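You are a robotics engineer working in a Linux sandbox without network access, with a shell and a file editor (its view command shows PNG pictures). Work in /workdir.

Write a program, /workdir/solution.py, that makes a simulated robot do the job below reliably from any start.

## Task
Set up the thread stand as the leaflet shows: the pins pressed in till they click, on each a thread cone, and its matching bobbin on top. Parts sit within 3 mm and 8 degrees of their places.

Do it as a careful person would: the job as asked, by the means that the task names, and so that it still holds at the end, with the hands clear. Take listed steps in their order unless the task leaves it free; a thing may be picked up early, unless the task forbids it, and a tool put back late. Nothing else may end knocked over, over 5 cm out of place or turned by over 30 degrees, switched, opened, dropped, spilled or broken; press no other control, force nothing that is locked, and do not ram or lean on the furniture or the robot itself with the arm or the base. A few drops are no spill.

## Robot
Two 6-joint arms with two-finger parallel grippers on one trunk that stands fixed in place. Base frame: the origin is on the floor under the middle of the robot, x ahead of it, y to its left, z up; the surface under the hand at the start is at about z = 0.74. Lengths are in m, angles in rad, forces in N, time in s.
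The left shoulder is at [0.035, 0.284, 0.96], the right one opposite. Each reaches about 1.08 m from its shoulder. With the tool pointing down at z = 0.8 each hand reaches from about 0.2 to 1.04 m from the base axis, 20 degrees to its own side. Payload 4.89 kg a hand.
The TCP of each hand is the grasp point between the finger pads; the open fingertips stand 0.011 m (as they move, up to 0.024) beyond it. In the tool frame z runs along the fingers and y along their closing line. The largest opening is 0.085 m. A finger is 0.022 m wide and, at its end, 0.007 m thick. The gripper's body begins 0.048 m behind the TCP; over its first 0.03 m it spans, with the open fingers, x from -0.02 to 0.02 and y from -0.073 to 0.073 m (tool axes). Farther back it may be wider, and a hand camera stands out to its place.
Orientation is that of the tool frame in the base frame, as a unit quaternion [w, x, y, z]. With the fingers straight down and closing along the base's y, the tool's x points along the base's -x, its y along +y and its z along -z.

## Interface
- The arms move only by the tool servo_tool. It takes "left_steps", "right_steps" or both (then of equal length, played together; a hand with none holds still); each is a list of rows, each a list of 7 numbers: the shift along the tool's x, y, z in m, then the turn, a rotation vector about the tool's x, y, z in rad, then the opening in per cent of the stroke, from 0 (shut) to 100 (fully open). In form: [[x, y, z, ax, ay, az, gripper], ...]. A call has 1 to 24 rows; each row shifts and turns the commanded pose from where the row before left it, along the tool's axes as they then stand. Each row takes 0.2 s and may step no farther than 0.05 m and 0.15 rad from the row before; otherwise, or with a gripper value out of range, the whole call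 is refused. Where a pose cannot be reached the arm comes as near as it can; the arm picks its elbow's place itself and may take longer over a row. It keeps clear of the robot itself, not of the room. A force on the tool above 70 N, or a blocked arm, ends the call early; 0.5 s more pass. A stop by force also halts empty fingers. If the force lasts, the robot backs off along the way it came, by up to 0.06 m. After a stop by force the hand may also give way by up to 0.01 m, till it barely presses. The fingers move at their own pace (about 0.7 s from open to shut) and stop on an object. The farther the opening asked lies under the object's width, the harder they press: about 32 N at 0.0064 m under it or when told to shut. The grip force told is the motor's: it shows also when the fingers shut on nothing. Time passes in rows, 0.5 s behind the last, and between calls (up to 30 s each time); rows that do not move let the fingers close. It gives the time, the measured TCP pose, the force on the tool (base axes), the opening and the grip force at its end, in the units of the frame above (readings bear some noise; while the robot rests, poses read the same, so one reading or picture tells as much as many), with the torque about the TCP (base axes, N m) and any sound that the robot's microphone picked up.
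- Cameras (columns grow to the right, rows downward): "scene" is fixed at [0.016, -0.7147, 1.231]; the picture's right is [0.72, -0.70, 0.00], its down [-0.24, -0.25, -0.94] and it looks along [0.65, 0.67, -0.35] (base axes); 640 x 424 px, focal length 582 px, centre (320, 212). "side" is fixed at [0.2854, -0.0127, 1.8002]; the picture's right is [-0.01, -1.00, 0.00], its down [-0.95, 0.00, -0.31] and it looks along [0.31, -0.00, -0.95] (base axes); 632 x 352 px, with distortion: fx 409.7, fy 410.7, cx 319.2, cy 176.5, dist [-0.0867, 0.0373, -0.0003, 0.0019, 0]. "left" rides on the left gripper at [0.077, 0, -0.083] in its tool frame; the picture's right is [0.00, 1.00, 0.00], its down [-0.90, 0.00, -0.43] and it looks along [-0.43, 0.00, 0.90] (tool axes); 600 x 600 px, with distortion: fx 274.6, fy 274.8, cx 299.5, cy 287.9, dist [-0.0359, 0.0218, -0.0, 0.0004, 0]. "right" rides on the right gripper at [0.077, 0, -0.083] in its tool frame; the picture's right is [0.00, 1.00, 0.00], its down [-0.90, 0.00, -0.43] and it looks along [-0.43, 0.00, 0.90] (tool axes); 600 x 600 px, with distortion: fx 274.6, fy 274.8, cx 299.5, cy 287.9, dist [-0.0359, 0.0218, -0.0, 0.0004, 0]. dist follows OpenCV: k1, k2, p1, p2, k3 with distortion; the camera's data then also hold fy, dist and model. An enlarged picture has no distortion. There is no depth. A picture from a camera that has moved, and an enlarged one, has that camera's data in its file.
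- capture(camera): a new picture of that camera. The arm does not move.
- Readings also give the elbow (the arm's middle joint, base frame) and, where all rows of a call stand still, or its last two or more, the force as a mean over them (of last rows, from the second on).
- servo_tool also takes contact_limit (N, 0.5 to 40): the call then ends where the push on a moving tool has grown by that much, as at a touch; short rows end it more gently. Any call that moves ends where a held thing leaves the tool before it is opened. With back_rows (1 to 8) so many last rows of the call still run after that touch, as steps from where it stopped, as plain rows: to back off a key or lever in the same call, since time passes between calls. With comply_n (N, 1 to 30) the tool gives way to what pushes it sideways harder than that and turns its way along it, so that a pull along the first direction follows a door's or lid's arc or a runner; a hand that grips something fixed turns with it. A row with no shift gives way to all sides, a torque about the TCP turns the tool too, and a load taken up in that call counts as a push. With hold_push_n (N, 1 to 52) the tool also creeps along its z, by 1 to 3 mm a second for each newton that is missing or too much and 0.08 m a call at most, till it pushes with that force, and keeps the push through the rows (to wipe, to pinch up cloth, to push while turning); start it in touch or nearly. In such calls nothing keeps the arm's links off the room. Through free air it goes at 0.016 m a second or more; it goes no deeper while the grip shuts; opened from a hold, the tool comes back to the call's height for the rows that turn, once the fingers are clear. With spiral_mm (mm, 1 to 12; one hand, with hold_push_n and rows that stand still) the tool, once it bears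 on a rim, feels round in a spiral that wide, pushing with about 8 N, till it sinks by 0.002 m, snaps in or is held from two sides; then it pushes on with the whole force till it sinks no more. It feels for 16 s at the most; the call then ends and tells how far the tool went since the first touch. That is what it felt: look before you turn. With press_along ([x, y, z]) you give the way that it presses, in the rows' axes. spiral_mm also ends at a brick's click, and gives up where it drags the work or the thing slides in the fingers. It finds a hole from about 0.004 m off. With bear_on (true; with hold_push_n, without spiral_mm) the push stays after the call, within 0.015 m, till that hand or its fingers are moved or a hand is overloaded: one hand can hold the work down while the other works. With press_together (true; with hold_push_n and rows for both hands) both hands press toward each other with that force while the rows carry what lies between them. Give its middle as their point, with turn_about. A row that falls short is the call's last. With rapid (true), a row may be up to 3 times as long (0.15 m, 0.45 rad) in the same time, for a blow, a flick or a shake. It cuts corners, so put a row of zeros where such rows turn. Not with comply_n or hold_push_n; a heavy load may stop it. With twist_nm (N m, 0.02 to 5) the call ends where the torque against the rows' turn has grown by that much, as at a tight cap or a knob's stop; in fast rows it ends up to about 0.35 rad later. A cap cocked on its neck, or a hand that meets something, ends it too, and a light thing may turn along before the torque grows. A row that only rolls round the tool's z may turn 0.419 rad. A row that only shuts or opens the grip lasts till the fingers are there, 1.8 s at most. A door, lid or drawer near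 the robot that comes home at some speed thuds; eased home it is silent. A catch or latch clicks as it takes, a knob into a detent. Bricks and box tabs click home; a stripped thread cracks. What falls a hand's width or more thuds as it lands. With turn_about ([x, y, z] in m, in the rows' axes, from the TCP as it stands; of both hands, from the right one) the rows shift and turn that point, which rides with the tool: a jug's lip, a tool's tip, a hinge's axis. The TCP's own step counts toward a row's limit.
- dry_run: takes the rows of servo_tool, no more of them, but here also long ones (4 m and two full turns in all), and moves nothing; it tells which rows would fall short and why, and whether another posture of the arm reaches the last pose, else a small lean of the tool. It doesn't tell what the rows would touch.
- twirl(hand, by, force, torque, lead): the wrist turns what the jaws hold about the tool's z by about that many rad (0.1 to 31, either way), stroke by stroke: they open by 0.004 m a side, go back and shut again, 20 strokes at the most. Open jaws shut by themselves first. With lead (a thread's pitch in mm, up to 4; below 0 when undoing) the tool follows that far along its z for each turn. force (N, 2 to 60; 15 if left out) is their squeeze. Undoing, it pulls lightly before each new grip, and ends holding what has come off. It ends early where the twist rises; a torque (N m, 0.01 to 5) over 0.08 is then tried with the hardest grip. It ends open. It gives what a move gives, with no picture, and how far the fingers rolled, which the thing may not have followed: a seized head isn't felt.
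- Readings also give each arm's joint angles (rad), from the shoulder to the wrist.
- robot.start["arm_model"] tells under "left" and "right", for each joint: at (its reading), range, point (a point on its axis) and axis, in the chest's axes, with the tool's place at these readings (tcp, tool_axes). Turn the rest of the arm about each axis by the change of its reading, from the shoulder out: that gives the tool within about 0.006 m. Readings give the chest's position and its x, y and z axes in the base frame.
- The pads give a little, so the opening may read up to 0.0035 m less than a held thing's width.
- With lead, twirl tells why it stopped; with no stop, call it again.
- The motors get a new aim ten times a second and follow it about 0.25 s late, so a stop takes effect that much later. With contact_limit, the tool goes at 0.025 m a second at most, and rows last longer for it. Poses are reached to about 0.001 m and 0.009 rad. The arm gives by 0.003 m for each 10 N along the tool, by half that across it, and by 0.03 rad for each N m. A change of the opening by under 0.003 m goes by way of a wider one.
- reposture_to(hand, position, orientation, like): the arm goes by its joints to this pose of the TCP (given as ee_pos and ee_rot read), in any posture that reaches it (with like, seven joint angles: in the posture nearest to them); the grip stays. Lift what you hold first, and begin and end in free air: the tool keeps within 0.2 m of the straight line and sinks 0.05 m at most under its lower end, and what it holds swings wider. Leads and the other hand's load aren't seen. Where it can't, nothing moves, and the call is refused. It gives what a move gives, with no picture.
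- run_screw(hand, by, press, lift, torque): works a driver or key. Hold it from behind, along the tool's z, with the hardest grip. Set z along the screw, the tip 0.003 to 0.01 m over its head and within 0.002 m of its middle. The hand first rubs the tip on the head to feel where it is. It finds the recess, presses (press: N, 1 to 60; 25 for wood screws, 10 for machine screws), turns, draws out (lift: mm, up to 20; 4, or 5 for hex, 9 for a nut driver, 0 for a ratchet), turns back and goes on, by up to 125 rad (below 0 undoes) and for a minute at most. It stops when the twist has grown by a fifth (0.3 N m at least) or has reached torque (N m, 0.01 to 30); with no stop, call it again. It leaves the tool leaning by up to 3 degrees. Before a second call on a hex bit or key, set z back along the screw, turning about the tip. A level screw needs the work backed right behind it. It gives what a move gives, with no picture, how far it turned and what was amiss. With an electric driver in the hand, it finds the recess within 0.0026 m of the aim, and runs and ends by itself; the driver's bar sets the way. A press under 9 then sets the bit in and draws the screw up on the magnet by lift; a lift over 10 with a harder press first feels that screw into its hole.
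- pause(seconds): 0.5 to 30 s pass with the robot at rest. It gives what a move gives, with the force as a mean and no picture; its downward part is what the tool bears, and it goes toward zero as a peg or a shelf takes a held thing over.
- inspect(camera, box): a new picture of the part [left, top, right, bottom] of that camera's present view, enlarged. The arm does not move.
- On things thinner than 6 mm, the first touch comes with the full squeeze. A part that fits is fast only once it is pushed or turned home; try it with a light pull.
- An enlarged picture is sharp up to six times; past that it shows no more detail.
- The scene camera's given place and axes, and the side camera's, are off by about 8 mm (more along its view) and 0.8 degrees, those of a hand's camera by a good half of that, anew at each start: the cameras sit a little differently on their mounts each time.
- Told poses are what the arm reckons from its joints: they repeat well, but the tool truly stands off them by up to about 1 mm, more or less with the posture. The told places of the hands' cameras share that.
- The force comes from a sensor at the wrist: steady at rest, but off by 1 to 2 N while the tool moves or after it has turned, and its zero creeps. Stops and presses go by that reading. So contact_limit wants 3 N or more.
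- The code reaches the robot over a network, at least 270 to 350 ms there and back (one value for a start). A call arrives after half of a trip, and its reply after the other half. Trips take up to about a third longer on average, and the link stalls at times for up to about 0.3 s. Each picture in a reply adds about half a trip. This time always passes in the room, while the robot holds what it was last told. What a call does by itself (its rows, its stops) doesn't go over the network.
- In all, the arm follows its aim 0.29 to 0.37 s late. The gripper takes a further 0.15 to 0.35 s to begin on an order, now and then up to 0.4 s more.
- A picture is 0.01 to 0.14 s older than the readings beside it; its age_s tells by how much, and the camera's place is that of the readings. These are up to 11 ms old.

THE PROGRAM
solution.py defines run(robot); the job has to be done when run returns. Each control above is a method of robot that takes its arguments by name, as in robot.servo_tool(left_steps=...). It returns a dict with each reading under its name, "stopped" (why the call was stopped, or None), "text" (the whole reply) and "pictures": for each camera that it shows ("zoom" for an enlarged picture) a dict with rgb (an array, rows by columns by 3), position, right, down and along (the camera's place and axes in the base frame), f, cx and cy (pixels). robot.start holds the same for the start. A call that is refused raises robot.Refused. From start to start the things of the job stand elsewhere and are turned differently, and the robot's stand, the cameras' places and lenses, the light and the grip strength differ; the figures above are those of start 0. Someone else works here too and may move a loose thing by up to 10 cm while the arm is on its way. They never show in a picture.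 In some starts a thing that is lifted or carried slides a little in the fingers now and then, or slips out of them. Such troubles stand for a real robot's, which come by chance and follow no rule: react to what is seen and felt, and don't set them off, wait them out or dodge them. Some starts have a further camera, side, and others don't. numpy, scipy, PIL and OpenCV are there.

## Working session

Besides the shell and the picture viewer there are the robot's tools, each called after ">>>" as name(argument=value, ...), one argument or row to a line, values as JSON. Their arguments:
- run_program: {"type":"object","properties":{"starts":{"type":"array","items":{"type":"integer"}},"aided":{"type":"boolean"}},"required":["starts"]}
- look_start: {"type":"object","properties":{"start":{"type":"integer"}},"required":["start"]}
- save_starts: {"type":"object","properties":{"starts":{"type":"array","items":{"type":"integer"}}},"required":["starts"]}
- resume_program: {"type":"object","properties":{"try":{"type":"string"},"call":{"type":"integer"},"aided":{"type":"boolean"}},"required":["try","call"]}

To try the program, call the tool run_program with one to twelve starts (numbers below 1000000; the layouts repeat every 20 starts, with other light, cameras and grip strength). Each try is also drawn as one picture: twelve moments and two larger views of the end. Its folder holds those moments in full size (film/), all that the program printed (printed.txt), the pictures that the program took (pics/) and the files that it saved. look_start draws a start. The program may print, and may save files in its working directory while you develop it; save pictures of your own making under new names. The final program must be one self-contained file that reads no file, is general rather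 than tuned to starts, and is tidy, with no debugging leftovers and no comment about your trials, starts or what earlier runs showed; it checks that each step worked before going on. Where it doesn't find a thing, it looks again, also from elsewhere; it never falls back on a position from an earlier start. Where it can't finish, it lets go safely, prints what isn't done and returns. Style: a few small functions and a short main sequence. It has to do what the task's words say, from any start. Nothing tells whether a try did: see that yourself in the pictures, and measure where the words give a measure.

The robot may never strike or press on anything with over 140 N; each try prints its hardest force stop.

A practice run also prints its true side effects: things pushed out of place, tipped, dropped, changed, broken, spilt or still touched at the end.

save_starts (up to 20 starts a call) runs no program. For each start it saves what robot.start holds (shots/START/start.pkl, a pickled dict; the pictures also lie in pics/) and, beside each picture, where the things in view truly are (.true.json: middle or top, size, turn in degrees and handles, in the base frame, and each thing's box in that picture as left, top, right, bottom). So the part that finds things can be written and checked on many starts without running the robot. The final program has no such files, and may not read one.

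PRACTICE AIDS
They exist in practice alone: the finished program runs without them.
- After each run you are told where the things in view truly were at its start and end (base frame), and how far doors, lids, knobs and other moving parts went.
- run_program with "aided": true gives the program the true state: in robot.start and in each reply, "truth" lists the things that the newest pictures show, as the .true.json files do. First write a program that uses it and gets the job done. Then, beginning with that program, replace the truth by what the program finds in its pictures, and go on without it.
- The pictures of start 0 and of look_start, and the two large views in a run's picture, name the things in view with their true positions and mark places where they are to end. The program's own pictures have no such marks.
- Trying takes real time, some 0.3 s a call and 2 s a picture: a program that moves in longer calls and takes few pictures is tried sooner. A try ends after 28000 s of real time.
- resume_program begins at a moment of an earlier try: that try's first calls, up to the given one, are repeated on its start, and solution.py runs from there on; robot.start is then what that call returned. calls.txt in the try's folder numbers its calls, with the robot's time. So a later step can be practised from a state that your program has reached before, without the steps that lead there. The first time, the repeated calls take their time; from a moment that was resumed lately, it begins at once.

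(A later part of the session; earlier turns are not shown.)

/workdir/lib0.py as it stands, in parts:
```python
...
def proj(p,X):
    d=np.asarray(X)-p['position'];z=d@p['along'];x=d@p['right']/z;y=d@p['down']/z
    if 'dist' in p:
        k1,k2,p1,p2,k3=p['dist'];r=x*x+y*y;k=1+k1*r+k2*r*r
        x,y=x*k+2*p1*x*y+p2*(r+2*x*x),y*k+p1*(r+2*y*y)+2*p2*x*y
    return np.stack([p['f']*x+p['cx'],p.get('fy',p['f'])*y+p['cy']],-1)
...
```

View /workdir/v/a.png

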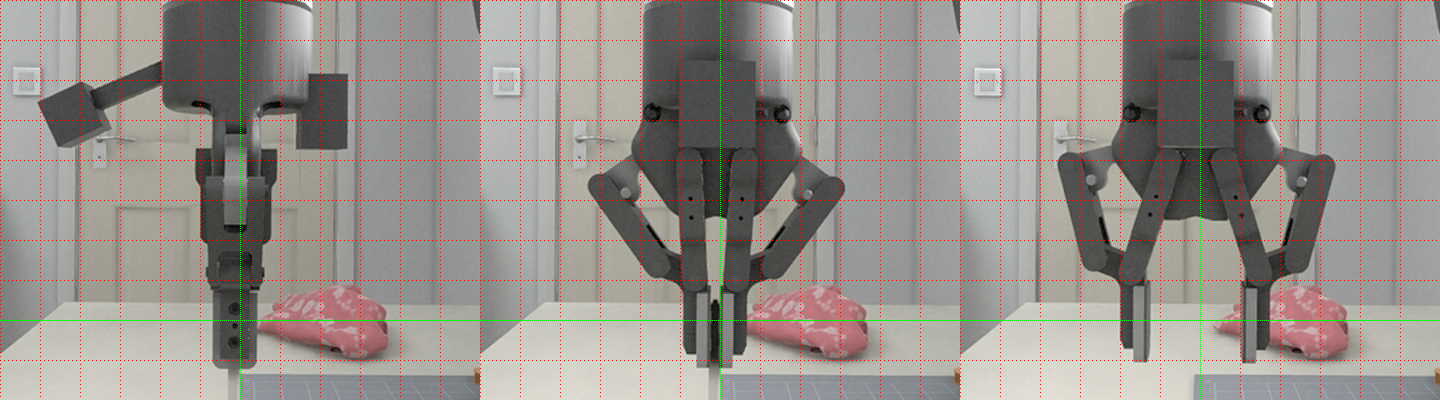

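```bash
cd /workdir; mkdir -p src; cat > src/a_head.py <<'E'
"""Set up the thread stand: press in six pins, put a cone on each, then its bobbin.

All things are found by fitting their outlines to pictures of the hand cameras.
Poses are 4 x 4 matrices in the base frame; a thing's origin is the middle of its foot.
"""
from dataclasses import dataclass, field, replace
from itertools import product

import cv2
import numpy as np
from numpy.linalg import inv, norm
from scipy.optimize import least_squares
from scipy.spatial.transform import Rotation

MM = 0.001
UP = np.array([0.0, 0.0, 1.0])
TABLE_Z = 0.74
MAT = 3 * MM
HUES = {"red": 0, "orange": 22, "yellow": 47, "green": 138, "blue": 217, "purple": 277}

# Turned parts as (radius, height) from foot to top; boards as boxes and holes.
PROFILES = {
    "pin": MM * np.array([(2.2, 0), (3, 1), (3, 10), (8, 10), (8, 20), (3, 20), (3, 93), (1.3, 99)]),
    "cone": MM * np.array([(3.5, 0), (21, 0), (21, 4), (18.5, 4), (15.5, 52), (7, 54), (7, 56), (3.5, 56)]),
    "bobbin": MM * np.array([(3.4, 0), (12.5, 0), (12.5, 11.5), (3.4, 11.5)]),
}
BOXES = {
    "stand": MM * np.array([[(-72, -120, 0), (0, 120, 20)], [(0, -120, 0), (72, 120, 42)]]),
    "block": MM * np.array([[(-44, -70, 0), (44, 70, 16)]]),
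}
HOLES = {
    "stand": MM * np.array([(x, y, z) for x, z in ((34, 42), (-34, 20)) for y in (74, 0, -74)]),
    "block": MM * np.array([(x, y, 16) for x in (-24, 24) for y in (48, 0, -48)]),
}
TENON = 10 * MM


# ---------------------------------------------------------------- geometry

def pose(position=(0, 0, 0), turn=(0, 0, 0)):
    T = np.eye(4)
    T[:3, :3] = Rotation.from_rotvec(turn).as_matrix()
    T[:3, 3] = position
    return T


def apply(T, points):
    return np.asarray(points) @ T[:3, :3].T + T[:3, 3]


def turn_of(T):
    return Rotation.from_matrix(T[:3, :3]).as_rotvec()


def unit(v):
    return v / (norm(v, axis=-1, keepdims=True) + 1e-12)


def circle(radius, height, count=24):
    a = np.arange(count) * 2 * np.pi / count
    return np.c_[radius * np.cos(a), radius * np.sin(a), np.full(count, height)]


def corners(box):
    return np.array(list(product(*np.transpose(box))))


@dataclass(eq=False)
class Thing:
    kind: str
    colour: str
    T: np.ndarray = field(default_factory=pose)
    score: float = 0.0

    @property
    def length(self):
        return PROFILES[self.kind][-1, 1] if self.kind in PROFILES else BOXES[self.kind][-1, 1, 2]

    @property
    def axis(self):
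        return self.T[:3, 2]

    def at(self, share):
        """The point on the axis at this share of the length: 0 is the foot, 1 the top."""
        return self.T[:3, 3] + share * self.length * self.axis

    def moved(self, T):
        return replace(self, T=T @ self.T)

    def solids(self):
        """Convex pieces that make up the thing, each as its corner points."""
        if self.kind in BOXES:
            return [apply(self.T, corners(box)) for box in BOXES[self.kind]]
        profile = PROFILES[self.kind]
        return [apply(self.T, np.r_[circle(*a), circle(*b)]) for a, b in zip(profile, profile[1:]) if b[1] > a[1]]

    def hides(self, points, eye):
        """For each point, whether the thing stands between it and the eye."""
        steps = np.arange(1, 120, 1.5)[:, None, None] * MM
        ray = apply(inv(self.T), points + steps * unit(eye - points))
        if self.kind in BOXES:
            return np.any([((ray > low) & (ray < high)).all(-1) for low, high in BOXES[self.kind]], (0, 1))
        radius, height = PROFILES[self.kind].T
        return (np.hypot(ray[..., 0], ray[..., 1]) < np.interp(ray[..., 2], height, radius, 0, 0) - 0.05 * MM).any(0)

    def outline(self, eye):
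        """Points along the edges that show from the eye, and the edges' directions there."""
        if self.kind in BOXES:
            lines = board_lines(self.kind)
        else:
            lines = turned_lines(PROFILES[self.kind], apply(inv(self.T), eye))
        points = apply(self.T, np.vstack([p for p, _ in lines]))
        ways = np.vstack([w for _, w in lines]) @ self.T[:3, :3].T
        shown = ~self.hides(points, eye)
        return points[shown], ways[shown]


def rim(radius, height, centre=(0, 0, 0)):
    points = circle(radius, height, int(8 + 2.5 * radius / MM))
    return points + centre, unit(np.cross(UP, points))


def line(a, b, spacing):
    count = int(norm(b - a) / spacing)
    return a + np.outer((np.arange(count) + 0.5) / max(count, 1), b - a), np.tile(unit(b - a), (count, 1))


def board_lines(kind):
    lines = [rim(3.5 * MM, 0, hole) for hole in HOLES[kind]]
    for box in BOXES[kind]:
        top = corners(box)[[1, 3, 7, 5, 1]]
        lines += [line(a, b, 4 * MM) for a, b in zip(top, top[1:])]
    return lines


def turned_lines(profile, eye):
    """The sharp rims of a turned part, and the lines where its flanks turn away from the eye."""
    ways = unit(np.diff(profile, axis=0))
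    sharp = np.r_[True, (ways[1:] * ways[:-1]).sum(1) < 0.6, True]
    lines = [rim(*corner) for corner in profile[sharp]]
    for (r0, h0), (r1, h1) in zip(profile, profile[1:]):
        radius = r0 + (r1 - r0) * (eye[2] - h0) / (h1 - h0 + 1e-9)
        if abs(radius) < norm(eye[:2]):
            for side in (-1, 1):
                a = np.arctan2(eye[1], eye[0]) + side * np.arccos(radius / norm(eye[:2]))
                out = np.array([np.cos(a), np.sin(a), 0])
                lines.append(line(r0 * out + h0 * UP, r1 * out + h1 * UP, 2 * MM))
    return lines


def fingertip(gap):
    """How far the fingertips stand beyond the TCP at this opening."""
    return np.interp(gap / MM, (0, 25, 42, 60, 85), (24, 23.4, 21.7, 18.6, 11)) * MM


def gripper_boxes(gap):
    """Fingers, body and wrist as boxes in the tool frame."""
    g, tip = gap / 2 / MM, fingertip(gap) / MM
    side = np.array([[(-11, g, tip - 41), (11, g + 7, tip)], [(-8, g + 7, tip - 41), (8, g + 13, tip - 6)],
                     [(-15, g, tip - 60), (15, g + 38, tip - 42)], [(-20, 0, -90), (20, g / 4 + 63, -44)]])
    body = [[(-38, -38, -190), (38, 38, -104)], [(-58, -17, -124), (-30, 17, -84)]]
    return MM * np.r_[side, np.sort(side * (1, -1, 1), 1), body]
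E
cat > src/b_vision.py <<'E'


# ---------------------------------------------------------------- seeing

@dataclass(eq=False)
class View:
    """A picture with its camera's pose T (x right, y down, z along) and lens."""
    rgb: np.ndarray
    T: np.ndarray
    f: float
    centre: np.ndarray
    tool: np.ndarray
    gap: float
    held: Thing = None

    @property
    def eye(self):
        return self.T[:3, 3]

    def project(self, points):
        local = (np.asarray(points) - self.eye) @ self.T[:3, :3]
        return local[..., :2] / np.maximum(local[..., 2:], MM) * self.f + self.centre

    def ray(self, pixel):
        return unit(self.T[:3, :3] @ np.r_[(pixel - self.centre) / self.f, 1])

    def pixel_size(self, point):
        return max((point - self.eye) @ self.T[:3, 2], 0.03) / self.f

    def shows(self, points):
        """For each point, whether it is in the picture and not behind the gripper or its load."""
        pixels = self.project(points)
        framed = ((pixels > 2) & (pixels < np.array(self.rgb.shape[1::-1]) - 3)).all(1)
        eye = apply(inv(self.tool), self.eye)
        boxes = gripper_boxes(self.gap) + np.array([[-MM], [MM]])
        cross = (boxes[:, :, None] - eye) / (apply(inv(self.tool), points) - eye + 1e-9)
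        enter, leave = cross.min(1).max(-1), cross.max(1).min(-1)
        clear = ~((enter < leave) & (enter < 1) & (leave > 0)).any(0)
        return framed & clear & (~self.held.hides(points, self.eye) if self.held else True)

    def edges(self, thing):
        """The thing's outline in this picture: points, pixels, normals, and which of them show."""
        points, ways = thing.outline(self.eye)
        pixels = self.project(points)
        normals = unit(self.project(points + ways * 0.1 * MM) - pixels)[:, ::-1] * (1, -1)
        return points, pixels, normals, self.shows(points)


def sample(image, pixels):
    pixels = pixels.astype(np.float32)
    return cv2.remap(image, pixels[..., 0], pixels[..., 1], cv2.INTER_LINEAR, borderMode=cv2.BORDER_REPLICATE)


def fill(image, pixels, value):
    cv2.fillConvexPoly(image, cv2.convexHull(np.round(pixels).astype(np.int32)), float(value))


def likeness(rgb, colour):
    """How much each pixel has this colour, from 0 to 1."""
    hue, saturation, value = np.moveaxis(cv2.cvtColor(rgb, cv2.COLOR_RGB2HSV), -1, 0)
    if colour == "white":
        return np.interp(saturation, (0.25, 0.4), (1, 0)) * np.interp(value, (0.25, 0.7), (0, 1))
    off = abs((hue - HUES.get(colour, 31) + 180) % 360 - 180)
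    width = {"red": 10, "orange": 7, "yellow": 7, "wood": 12}.get(colour, 20)
    vivid = {"orange": 0.5, "yellow": 0.45, "wood": 0.32}.get(colour, 0.35)
    return (np.interp(off, (width, width + 6), (1, 0)) * np.interp(saturation, (vivid - 0.1, vivid + 0.05), (0, 1))
            * np.interp(value, (0.06, 0.14), (0, 1)))


def edge_directions(rgb):
    """Cosine and sine of twice each edge's direction; they fade out where there is no edge."""
    smooth = cv2.GaussianBlur(rgb, (0, 0), 0.8)
    gx, gy = cv2.Sobel(smooth, -1, 1, 0, scale=1 / 8), cv2.Sobel(smooth, -1, 0, 1, scale=1 / 8)
    xx, xy, yy = (gx * gx).sum(2), (gx * gy).sum(2), (gy * gy).sum(2)
    strength = xx + yy + 0.015 ** 2
    return (xx - yy) / strength, 2 * xy / strength


def scan(view, guess, radius):
    """Slide the guess level by up to `radius` to where its outline and colour suit the picture best."""
    points, ways = guess.outline(view.eye)
    shown = view.shows(points)
    if shown.sum() < 20:
        return replace(guess, score=0.0)
    level, eye = guess.at(0.5)[2], view.eye
    cell = 1.5 * MM if guess.kind in BOXES else max(view.pixel_size(guess.at(0.5)), 0.5 * MM)

    def flat(p):
        return (eye + (p - eye) * (level - eye[2]) / np.minimum(p[:, 2:] - eye[2], -0.02))[:, :2] / cell

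    solids = [flat(solid) for solid in guess.solids()]
    low = np.floor(np.vstack(solids).min(0)) - 5
    size = (np.vstack(solids).max(0) - low).astype(int) + 7
    inside = np.zeros(size[::-1], np.float32)
    for solid in solids:
        fill(inside, solid - low, 1)
    around = cv2.dilate(inside, np.ones((9, 9))) - inside
    template = np.zeros((*inside.shape, 3), np.float32)
    template[..., 2] = 0.5 * inside / inside.sum() - 0.3 * around / around.sum()
    spots = flat(points[shown])
    dx, dy = unit(flat((points + ways * 0.1 * MM)[shown]) - spots).T
    column, row = np.round(spots - low).astype(int).T
    np.add.at(template, (row, column), np.c_[dy * dy - dx * dx, -2 * dx * dy, 0 * dx] / len(dx))

    reach = int(radius / cell)
    x, y = np.meshgrid(*[(low[i] + np.arange(-reach, size[i] + reach)) * cell for i in (0, 1)])
    rgb = sample(view.rgb, view.project(np.dstack([x, y, np.full_like(x, level)])))
    features = np.dstack([*edge_directions(rgb), likeness(rgb, guess.colour)]).astype(np.float32)
    _, score, _, best = cv2.minMaxLoc(cv2.matchTemplate(features, template, cv2.TM_CCORR))
    return replace(guess, T=pose(np.r_[(np.array(best) - reach) * cell, 0]) @ guess.T, score=score)


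def nearest_edges(rgb, pixels, normals, reach):
    """Along each normal, the distance in pixels to the likeliest edge, and how clear that is (0 to 1)."""
    steps = np.arange(-np.ceil(2 * reach) - 2, np.ceil(2 * reach) + 3) / 2
    spots = pixels[:, None] + steps[:, None] * normals[:, None]
    along = (normals[:, ::-1] * (1, -1))[:, None]
    colours = np.mean([sample(rgb, spots + k * along) for k in (-1.5, 0, 1.5)], 0)
    slope = norm(np.gradient(colours, 0.5, axis=1), axis=2)
    before, here, after = slope[:, :-2], slope[:, 1:-1], slope[:, 2:]
    clear = (here >= before) * (here > after) * here ** 2 / (here ** 2 + 0.012 ** 2)
    best = np.arange(len(pixels)), (clear * here ** 0.5 * np.exp(-(steps[1:-1] / reach) ** 2)).argmax(1)
    exact = steps[1:-1] + 0.25 * (after - before) / np.maximum(2 * here - before - after, 1e-6)
    return np.clip(exact[best], -2 * reach, 2 * reach), clear[best]


def refine(view, guess, height=2 * MM, lean=0.1):
    """Fit the outline to the picture's edges; `height` and `lean` say how far these may be off."""
    rgb = cv2.GaussianBlur(view.rgb, (0, 0), 0.8)
    stiffness = 1 / np.array([0.02, 0.02, height, lean, lean, 1 if guess.kind in BOXES else lean])
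    thing, total = guess, np.zeros(6)
    for span in (1.6, 1.6, 1.2, 0.9, 0.6, 0.4, 0.3, 0.3):
        points, pixels, normals, shown = view.edges(thing)
        if shown.sum() < 20:
            return replace(guess, score=0.0)
        points, pixels, normals, middle = points[shown], pixels[shown], normals[shown], thing.at(0.5)
        reach = span * max(MM / view.pixel_size(middle), 2) + 0.6
        offset, clear = nearest_edges(rgb, pixels, normals, reach)
        motions = [np.broadcast_to(e, points.shape) for e in np.eye(3)] + [np.cross(e, points - middle) for e in np.eye(3)]
        slopes = np.array([((view.project(points + 1e-5 * m) - pixels) * normals).sum(1) / 1e-5 for m in motions])
        step = np.zeros(6)
        for _ in range(4):
            weight = clear / (1 + ((offset - step @ slopes) / (0.4 * reach)) ** 2) ** 2
            step = np.linalg.solve(slopes * weight @ slopes.T + np.diag(stiffness ** 2),
                                   slopes * weight @ offset - stiffness ** 2 * total)
        total += step
        thing = thing.moved(pose(middle + step[:3], step[3:]) @ pose(-middle))
    return replace(thing, score=np.mean(clear * (abs(offset) < 0.7 * reach)) * colour_share(view, thing))


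def colour_share(view, thing):
    """1 where most of the thing's silhouette has its colour, down to 0 where little of it does."""
    inside = np.zeros(view.rgb.shape[:2], np.uint8)
    for solid in thing.solids():
        fill(inside, view.project(solid), 1)
    share = likeness(view.rgb[inside > 0][None], thing.colour).mean()
    return np.interp(share, (0.15, 0.45), (0, 1))
E
cat > dev.py <<'E'
import pickle,glob,json,time,sys
for f in sorted(glob.glob('/workdir/src/[a-y]_*.py')): exec(compile(open(f).read(),f,'exec'))
np.set_printoptions(precision=2,suppress=True,linewidth=200)
def draw(view,things,box=None,k=1):
    im=(np.clip(view.rgb,0,1)[:,:,::-1]*255).astype('u1').copy();im=cv2.resize(im,None,fx=k,fy=k,interpolation=cv2.INTER_CUBIC)
    for t in things:
        P,px,n,s=view.edges(t)
        for p in px[s]:
            q=np.round((p+.5)*k-.5).astype(int);im[q[1],q[0]]=(0,255,0) if t.colour!='green' else (0,0,255)
            if k>1: im[q[1]+1,q[0]]=im[q[1],q[0]+1]=im[q[1],q[0]]
        if s.any(): cv2.putText(im,'%.2f'%t.score,tuple((px[s].max(0)*k).astype(int)),0,.4,(255,255,0))
    return im
def tile(ims,cols,S=None,path='/workdir/v/a.png'):
    if S: ims=[cv2.resize(i,(S,S),interpolation=cv2.INTER_AREA) for i in ims]
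    ims=list(ims)
    while len(ims)%cols: ims.append(ims[0]*0)
    cv2.imwrite(path,np.vstack([np.hstack(ims[i:i+cols]) for i in range(0,len(ims),cols)]))
E
cat > t2.py <<'E'
exec(open('dev.py').read())
M=np.eye(4);M[:3,:3]=np.array([[0,1,0],[-.9028,0,-.4301],[-.4301,0,.9028]]).T;M[:3,3]=[.077,0,-.083]
def mk(r,z):
    p=z['pictures']['zoom'];T=np.eye(4);T[:3,:3]=Rotation.from_matrix(np.array([p['right'],p['down'],p['along']]).T).as_matrix();T[:3,3]=p['position']
    return View(p['rgb'].astype('f')/255,T@pose([0.00656,0.0022,0.00076],[-0.00475,-0.00285,0.00602]),p['f'],np.array([p['cx'],p['cy']])-.5,T@inv(M),r['right_finger_gap'])
A=[mk(*x) for x in pickle.load(open('runs/004_start0/d1.pkl','rb'))]
B=[mk(*x) for x in pickle.load(open('runs/005_start0/d1.pkl','rb'))]
def held(v,k,c,d): return Thing(k,c,pose(v.tool[:3,3]-[0,0,d]))
cases=[(A[0],Thing('pin','white',pose([.738,-.217,.749]))),(A[1],Thing('pin','white',pose([.738,-.217,.749]))),(A[3],held(A[3],'pin','white',.091)),(A[4],held(A[4],'pin','white',.091)),
(B[0],held(B[0],'cone','yellow',.052)),(B[2],held(B[2],'cone','yellow',.052)),(B[4],Thing('cone','yellow',pose([.652,-.029,.774]))),(B[5],held(B[5],'bobbin','purple',.0255)),(B[6],held(B[6],'bobbin','purple',.0255)),(B[7],Thing('bobbin','purple',pose([.652,-.029,.83])))]
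if __name__=='__main__':
  ims=[]
  for v,g in cases:
    t0=time.time();s=scan(v,g.moved(pose([.004,-.003,0])),.015);t1=time.time();r=refine(v,s,4*MM,.2)
    print(g.kind,round(s.score,2),(s.at(0)-g.at(0))/MM,round(r.score,2),(r.at(0)-g.at(0))/MM,r.axis*100,apply(inv(v.tool),r.at(1))/MM,'%.3f %.3f'%(t1-t0,time.time()-t1))
    ims.append(draw(v,[r]))
  tile([ims[i] for i in (1,5,8)],3)
E
python t2.py
```

```text
pin 1.03 [0.  1.5 0. ] 0.9 [-0.7   1.52 -0.95] [ -0.38   0.24 100.  ] [-0.04  0.55 60.11] 0.010 0.017
pin 0.88 [0.  1.5 0. ] 0.82 [-1.83  1.58 -0.3 ] [ 1.78  0.13 99.98] [-0.22  1.39 -8.47] 0.007 0.017
pin 0.83 [ 0.5 -0.5  0. ] 0.83 [-0.46  0.25  0.21] [ -0.58   0.27 100.  ] [ 1.    0.52 -8.21] 0.006 0.015
pin 0.86 [ 0.  -0.5  0. ] 0.82 [-0.62  0.41  0.06] [ -0.64   0.12 100.  ] [ 1.25  0.55 -8.05] 0.006 0.016
cone 0.94 [-3.5  1.5  0. ] 0.83 [-2.08  0.58  1.26] [-4.07  0.36 99.92] [ 4.36  0.81 -5.21] 0.009 0.025
cone 0.88 [-0.5 -0.5  0. ] 0.6 [-1.97  0.36 -1.12] [ 2.98 -1.42 99.95] [ 0.3  -0.43 -2.85] 0.010 0.025
cone 1.07 [-1.  0.  0.] 0.76 [-2.6  -0.03  8.32] [-4.42  1.48 99.89] [ 5.06  0.71 88.24] 0.007 0.021
bobbin 0.99 [-2.5  0.5  0. ] 0.78 [-1.08  0.2  -1.22] [-2.93  1.07 99.95] [ 1.44  0.37 15.22] 0.006 0.014
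bobbin 0.91 [-2.5  0.5  0. ] 0.55 [-2.61  0.47  0.16] [  0.47   0.3  100.  ] [ 2.46  0.52 13.85] 0.005 0.013
bobbin 1.15 [-1.5  1.   0. ] 0.92 [-1.66  1.29  1.13] [-4.    1.2  99.91] [ 2.14  1.06 92.63] 0.005 0.013
```

View /workdir/v/a.png

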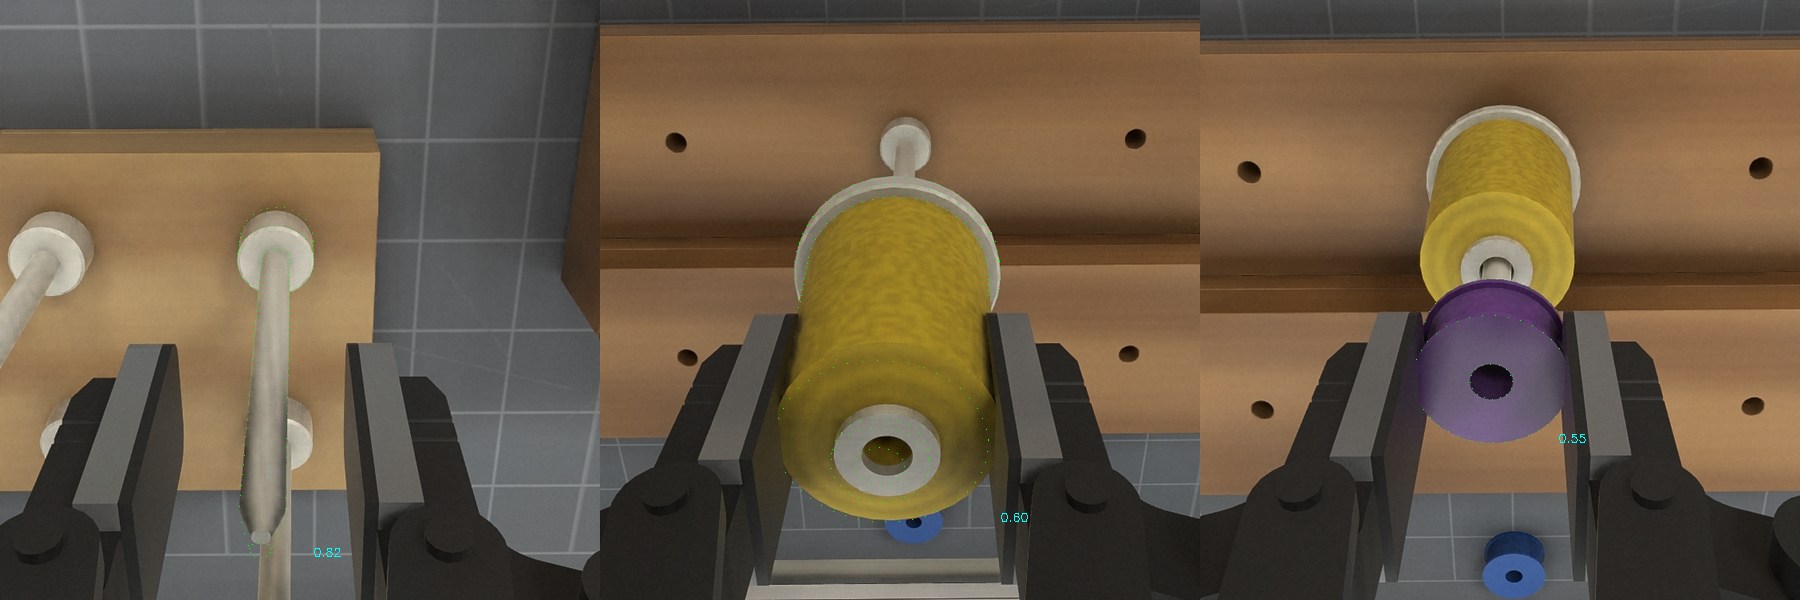

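```bash
cd /workdir; cat > t3.py <<'E'
from lib0 import *
import json
def side(f,X,h0,h1,w,res):
    p={k:np.array(v) for k,v in json.load(open(f+'.json')).items()};im=cv2.imread(f+'.png');X=np.array(X)
    d=X-p['position'];print(np.degrees(np.arcsin(d[2]/np.linalg.norm(d))));d[2]=0;d/=np.linalg.norm(d);u=np.cross(d,[0,0,1])
    g=np.arange(-w,w,res)/1000;h=np.arange(h1,h0,-res)/1000
    uv=proj(p,X+g[None,:,None]*u+h[:,None,None]*[0,0,1]).astype('f')
    o=cv2.remap(im,uv[...,0],uv[...,1],cv2.INTER_CUBIC);return o
a=side('runs/002_start0/pics/004_zoom',[.541,.044,.743],-20,80,45,.125)
b=side('runs/002_start0/pics/004_zoom',[.568,-.05,.743],-20,30,35,.125)
c=side('runs/002_start0/pics/002_zoom',[.738,-.313,.749],70,120,35,.125)
d=cv2.imread('runs/006_start20/pics/014_zoom.png')[:200,210:350];d=cv2.resize(d,None,fx=4,fy=4,interpolation=cv2.INTER_CUBIC)[::-1]
cv2.imwrite('v/a.png',np.hstack([a,np.vstack([b,c]),d]))
E
python t3.py
```

```text
-27.875318447896127
-29.457844596129856
-30.25828532041769
```

View /workdir/v/a.png

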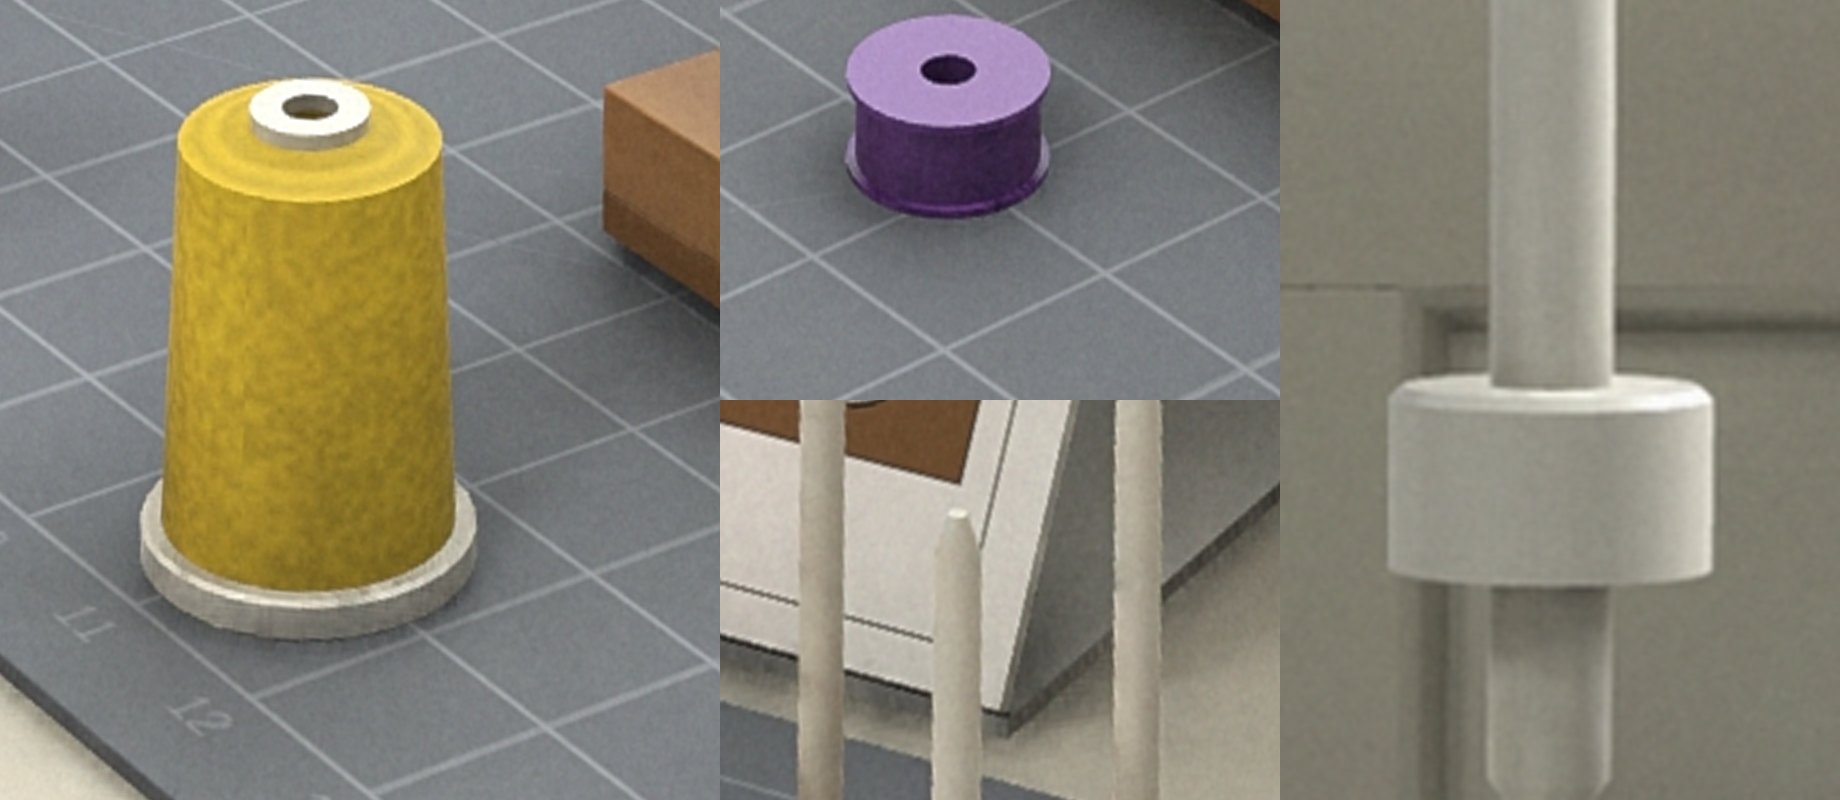

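```bash
cd /workdir; python - <<'E'
s=open('src/a_head.py').read()
a=s.index('PROFILES = {');b=s.index('\n\n# ------')
s=s[:a]+'''PROFILES = {
    "pin": MM * np.array([(2.2, 0), (3.1, 1.2), (3.1, 12), (8, 12), (8, 20.6), (3, 21), (3, 93), (1.2, 99)]),
    "cone": MM * np.array([(3.5, 0), (21, 0), (21, 4.2), (18.5, 4.8), (16.5, 52), (7.5, 54), (7.5, 56), (3.5, 56)]),
    "bobbin": MM * np.array([(3.5, 0), (12.5, 0), (12.5, 0.9), (11.3, 0.9), (11.3, 10.6), (12.5, 11.5), (3.5, 11.5)]),
}
BOXES = {
    "stand": MM * np.array([[(-72, -120, 0), (0, 120, 22)], [(0, -120, 0), (72, 120, 44)]]),
    "block": MM * np.array([[(-44, -70, 0), (44, 70, 18)]]),
}
HOLES = {
    "stand": MM * np.array([(x, y, z) for x, z in ((34, 44), (-34, 22)) for y in (74, 0, -74)]),
    "block": MM * np.array([(x, y, 18) for x in (-24, 24) for y in (48, 0, -48)]),
}
TENON = 12 * MM
'''+s[b:]
open('src/a_head.py','w').write(s)
E
sed -i 's/ims.append(draw(v,\[r\]))/ims.append(draw(v,[r],k=2)[340:1140,330:830])/' t2.py; python t2.py
cat > t3.py <<'E'
exec(open('t2.py').read().split("if __name__")[0])
D=pickle.load(open('runs/003_start0/d1.pkl','rb'));v=mk(D[0][0],D[0][2])
def prof(v,P0,d,ts):
    P=np.array(P0)+np.outer(ts,d)*MM;c=sample(v.rgb,v.project(P)[None])[0];g=norm(np.gradient(c,axis=0),axis=1)
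    return [(round(ts[i],1),round(float(g[i]),3)) for i in range(1,len(ts)-1) if g[i]>=g[max(0,i-8):i+9].max() and g[i]>.006]
ts=np.arange(-130,130,.1)
for P,d in (([.652,-.0285,.763],[0,1,0]),([.720,-.0285,.785],[0,1,0]),([.686,0,.763],[1,0,0]),([.686,0,.785],[1,0,0])): print(np.array(prof(v,P,d,ts))[:,0])
p=json.load(open('runs/002_start0/pics/005_zoom.json'));p['rgb']=cv2.imread('runs/002_start0/pics/005_zoom.png')[:,:,::-1];v=mk(D[0][0],{'pictures':{'zoom':p}})
for P,d in (([.722,-.2637,.759],[0,1,0]),([.7612,-.29,.759],[1,0,0])): print(np.array(prof(v,P,d,np.arange(-80,80,.1)))[:,0])
E
python t3.py
```

```text
pin 1.02 [-0.5  2.   0. ] 0.92 [-0.95  1.53 -0.96] [ -0.03   0.23 100.  ] [-0.13  0.54 60.12] 0.008 0.020
pin 0.88 [0. 1. 0.] 0.86 [-2.09  1.58 -0.49] [ 2.3   0.11 99.97] [-0.48  1.38 -8.28] 0.008 0.020
pin 0.85 [-0.5  0.   0. ] 0.93 [-0.51  0.28 -0.3 ] [ -0.57   0.21 100.  ] [ 1.04  0.49 -7.7 ] 0.008 0.019
pin 0.88 [ 0.  -0.5  0. ] 0.81 [-1.44  0.56  0.  ] [ 2.24 -0.43 99.97] [-0.79  0.15 -7.98] 0.008 0.019
cone 0.97 [-5.   1.5  0. ] 0.72 [-4.1   1.53 -0.15] [ 2.07 -1.58 99.97] [ 2.94  0.66 -3.83] 0.011 0.029
cone 0.86 [-0.5 -0.5  0. ] 0.66 [-1.95  0.31 -1.48] [ 2.73  0.24 99.96] [ 0.43  0.45 -2.5 ] 0.011 0.029
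cone 1.13 [-1.5  0.5  0. ] 0.88 [-0.62  0.3  -1.27] [ -0.97   0.13 100.  ] [ 1.14  0.29 97.77] 0.009 0.025
bobbin 0.94 [-2.5  0.   0. ] 0.78 [-2.54  0.4   0.29] [  0.04   0.72 100.  ] [ 2.56  0.53 13.7 ] 0.006 0.019
bobbin 0.89 [-2.5  0.   0. ] 0.55 [-2.72  0.46  0.27] [ 0.91  0.46 99.99] [ 2.53  0.52 13.75] 0.006 0.019
bobbin 1.07 [-2.5  1.5  0. ] 0.68 [-2.11  1.33  1.73] [-2.14  1.   99.97] [ 2.37  1.07 92.02] 0.006 0.020
[-118.2  -77.5  -75.8  -75.7  -71.    -3.1   -3.    -1.1    3.6   70.9   73.9   77.5   77.6  118.1  119.4  122.1]
[-127.7 -126.7 -118.4  -77.7  -74.4  -71.1   -3.7   -1.9    3.    70.9   77.3  118.1]
[-92.  -80.1 -68.4  -9.3  -6.5   0.8   2.6   5.7   7.3  81.8  94.4  95.6 118.7 119. ]
[-91.4 -87.  -85.3 -72.3 -69.3 -61.5 -22.5 -11.  -10.8  -4.    0.2  68.3  79.8  81.2 102.3 124.2]
[-70.2 -67.8 -59.  -55.8 -54.6 -52.9 -50.9 -44.1 -42.6 -41.4 -37.5 -35.5 -31.4 -28.7 -19.7 -12.6 -10.9  -8.   -2.6  -1.1   0.8   5.2   6.2   7.4  12.3  19.6  27.4  29.6  32.8  36.2  40.4  43.   44.
  46.2  53.3  55.   57.2  62.6  64.5  67.4  69.6]
[-63.5 -60.9 -55.  -52.2 -49.2 -47.1 -44.8 -34.3 -24.1 -20.  -13.2   8.3   9.2  10.7  11.9  17.3  20.   26.7  29.5  31.1  35.4  45.3  46.8  60.2  62.5  72.2  79.3]
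```

View /workdir/v/a.png

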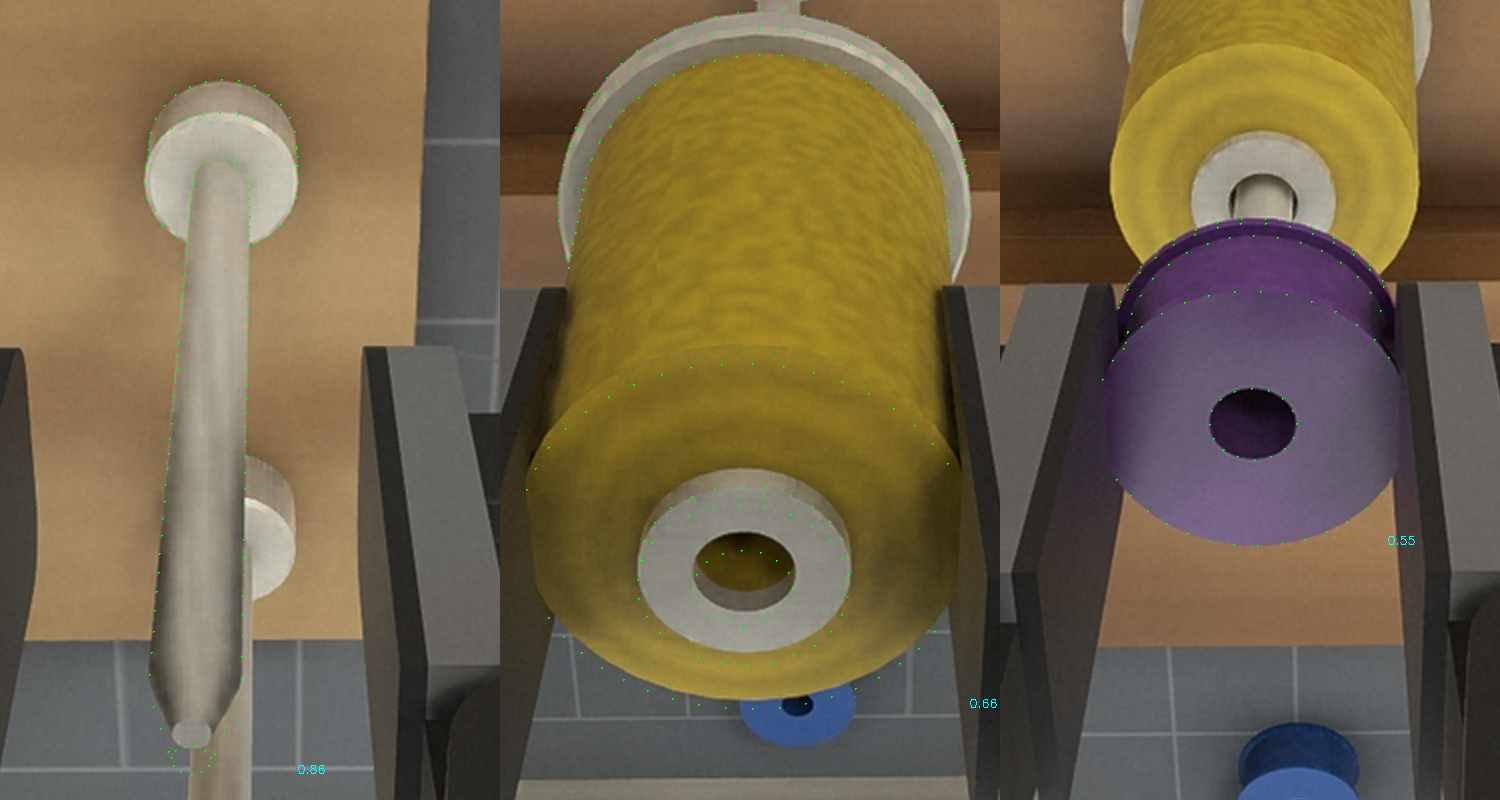

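```bash
cd /workdir; python - <<'E'
s=open('src/a_head.py').read()
s=s.replace('[[(-72, -120, 0), (0, 120, 22)], [(0, -120, 0), (72, 120, 44)]]','[[(-68, -118, 0), (0, 118, 22)], [(0, -118, 0), (68, 118, 44)]]').replace('[[(-44, -70, 0), (44, 70, 18)]]','[[(-44, -68, 0), (44, 68, 18)]]')
s=s.replace('int(8 + 2.5 * radius / MM)','int(16 + 2 * radius / MM)')
open('src/a_head.py','w').write(s)
s=open('src/b_vision.py').read()
s=s.replace("weight = clear / (1 + ((offset - step @ slopes) / (0.4 * reach)) ** 2) ** 2","weight = clear / (1 + ((offset - step @ slopes) / (0.4 * reach)) ** 2)")
s=s.replace("(1.6, 1.6, 1.2, 0.9, 0.6, 0.4, 0.3, 0.3)","(1.5, 1.2, 1.0, 0.8, 0.6, 0.4, 0.3, 0.3)")
s+='''

def locate(view, guess, radius=12 * MM, height=2 * MM, lean=0.04):
    """The thing near the guess; it may lean toward or from the camera by about `lean`."""
    middle = guess.at(0.5)
    hinge = view.tool[:3, 1] if guess is view.held else unit(np.cross(guess.axis, view.eye - middle))
    if guess is view.held:
        view = replace(view, held=None)
    step = 2 * MM / max(guess.length, 20 * MM)
    count = np.ceil(lean / step)
    tries = [scan(view, guess.moved(pose(middle, k * step * hinge) @ pose(-middle)), radius)
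             for k in np.arange(-count, count + 1)]
    return best_of(refine(view, t, height, lean) for t in sorted(tries, key=lambda t: t.score)[-3:])


def best_of(things):
    return max(things, key=lambda thing: thing.score)
'''
open('src/b_vision.py','w').write(s)
E
sed -i 's/r=refine(v,s,4\*MM,.2)/r=locate(v,g,height=4*MM,lean=.08)/' t2.py; python t2.py
```

```text
pin 0.99 [0.  1.5 0. ] 0.92 [-0.9   1.53 -1.19] [  0.03   0.21 100.  ] [-0.25  0.53 60.35] 0.010 0.127
pin 0.87 [-0.5  1.   0. ] 0.9 [-1.16  1.53 -1.6 ] [  0.33   0.21 100.  ] [ 0.55  1.43 -7.18] 0.009 0.147
pin 0.82 [ 0.  -0.5  0. ] 0.93 [-0.48  0.28 -0.37] [ -0.53   0.19 100.  ] [ 0.97  0.47 -7.63] 0.009 0.166
pin 0.89 [-0.5 -0.5  0. ] 0.89 [-0.72  0.44 -0.54] [ -0.08  -0.   100.  ] [ 0.79  0.46 -7.46] 0.009 0.149
cone 0.99 [-5.5  1.5  0. ] 0.96 [-1.49  0.51 -1.57] [ -0.51   0.1  100.  ] [ 1.77  0.58 -2.43] 0.012 0.177
cone 0.85 [-5.5  1.5  0. ] 0.93 [-1.65  0.28 -1.61] [ -0.17   0.56 100.  ] [ 1.76  0.59 -2.38] 0.012 0.178
cone 1.11 [-2.   0.5  0. ] 0.89 [-0.64  0.31 -1.24] [ -0.96   0.13 100.  ] [ 1.16  0.3  97.74] 0.010 0.161
bobbin 0.95 [-2.5  0.   0. ] 0.79 [-2.52  0.41  0.28] [  0.03   0.62 100.  ] [ 2.55  0.52 13.71] 0.008 0.086
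bobbin 0.92 [-2.5  0.   0. ] 0.55 [-2.72  0.44  0.25] [ 0.95  0.64 99.99] [ 2.52  0.52 13.76] 0.007 0.079
bobbin 1.06 [-2.   1.5  0. ] 0.67 [-2.04  1.33  1.64] [-2.27  0.94 99.97] [ 2.32  1.07 92.11] 0.007 0.076
```

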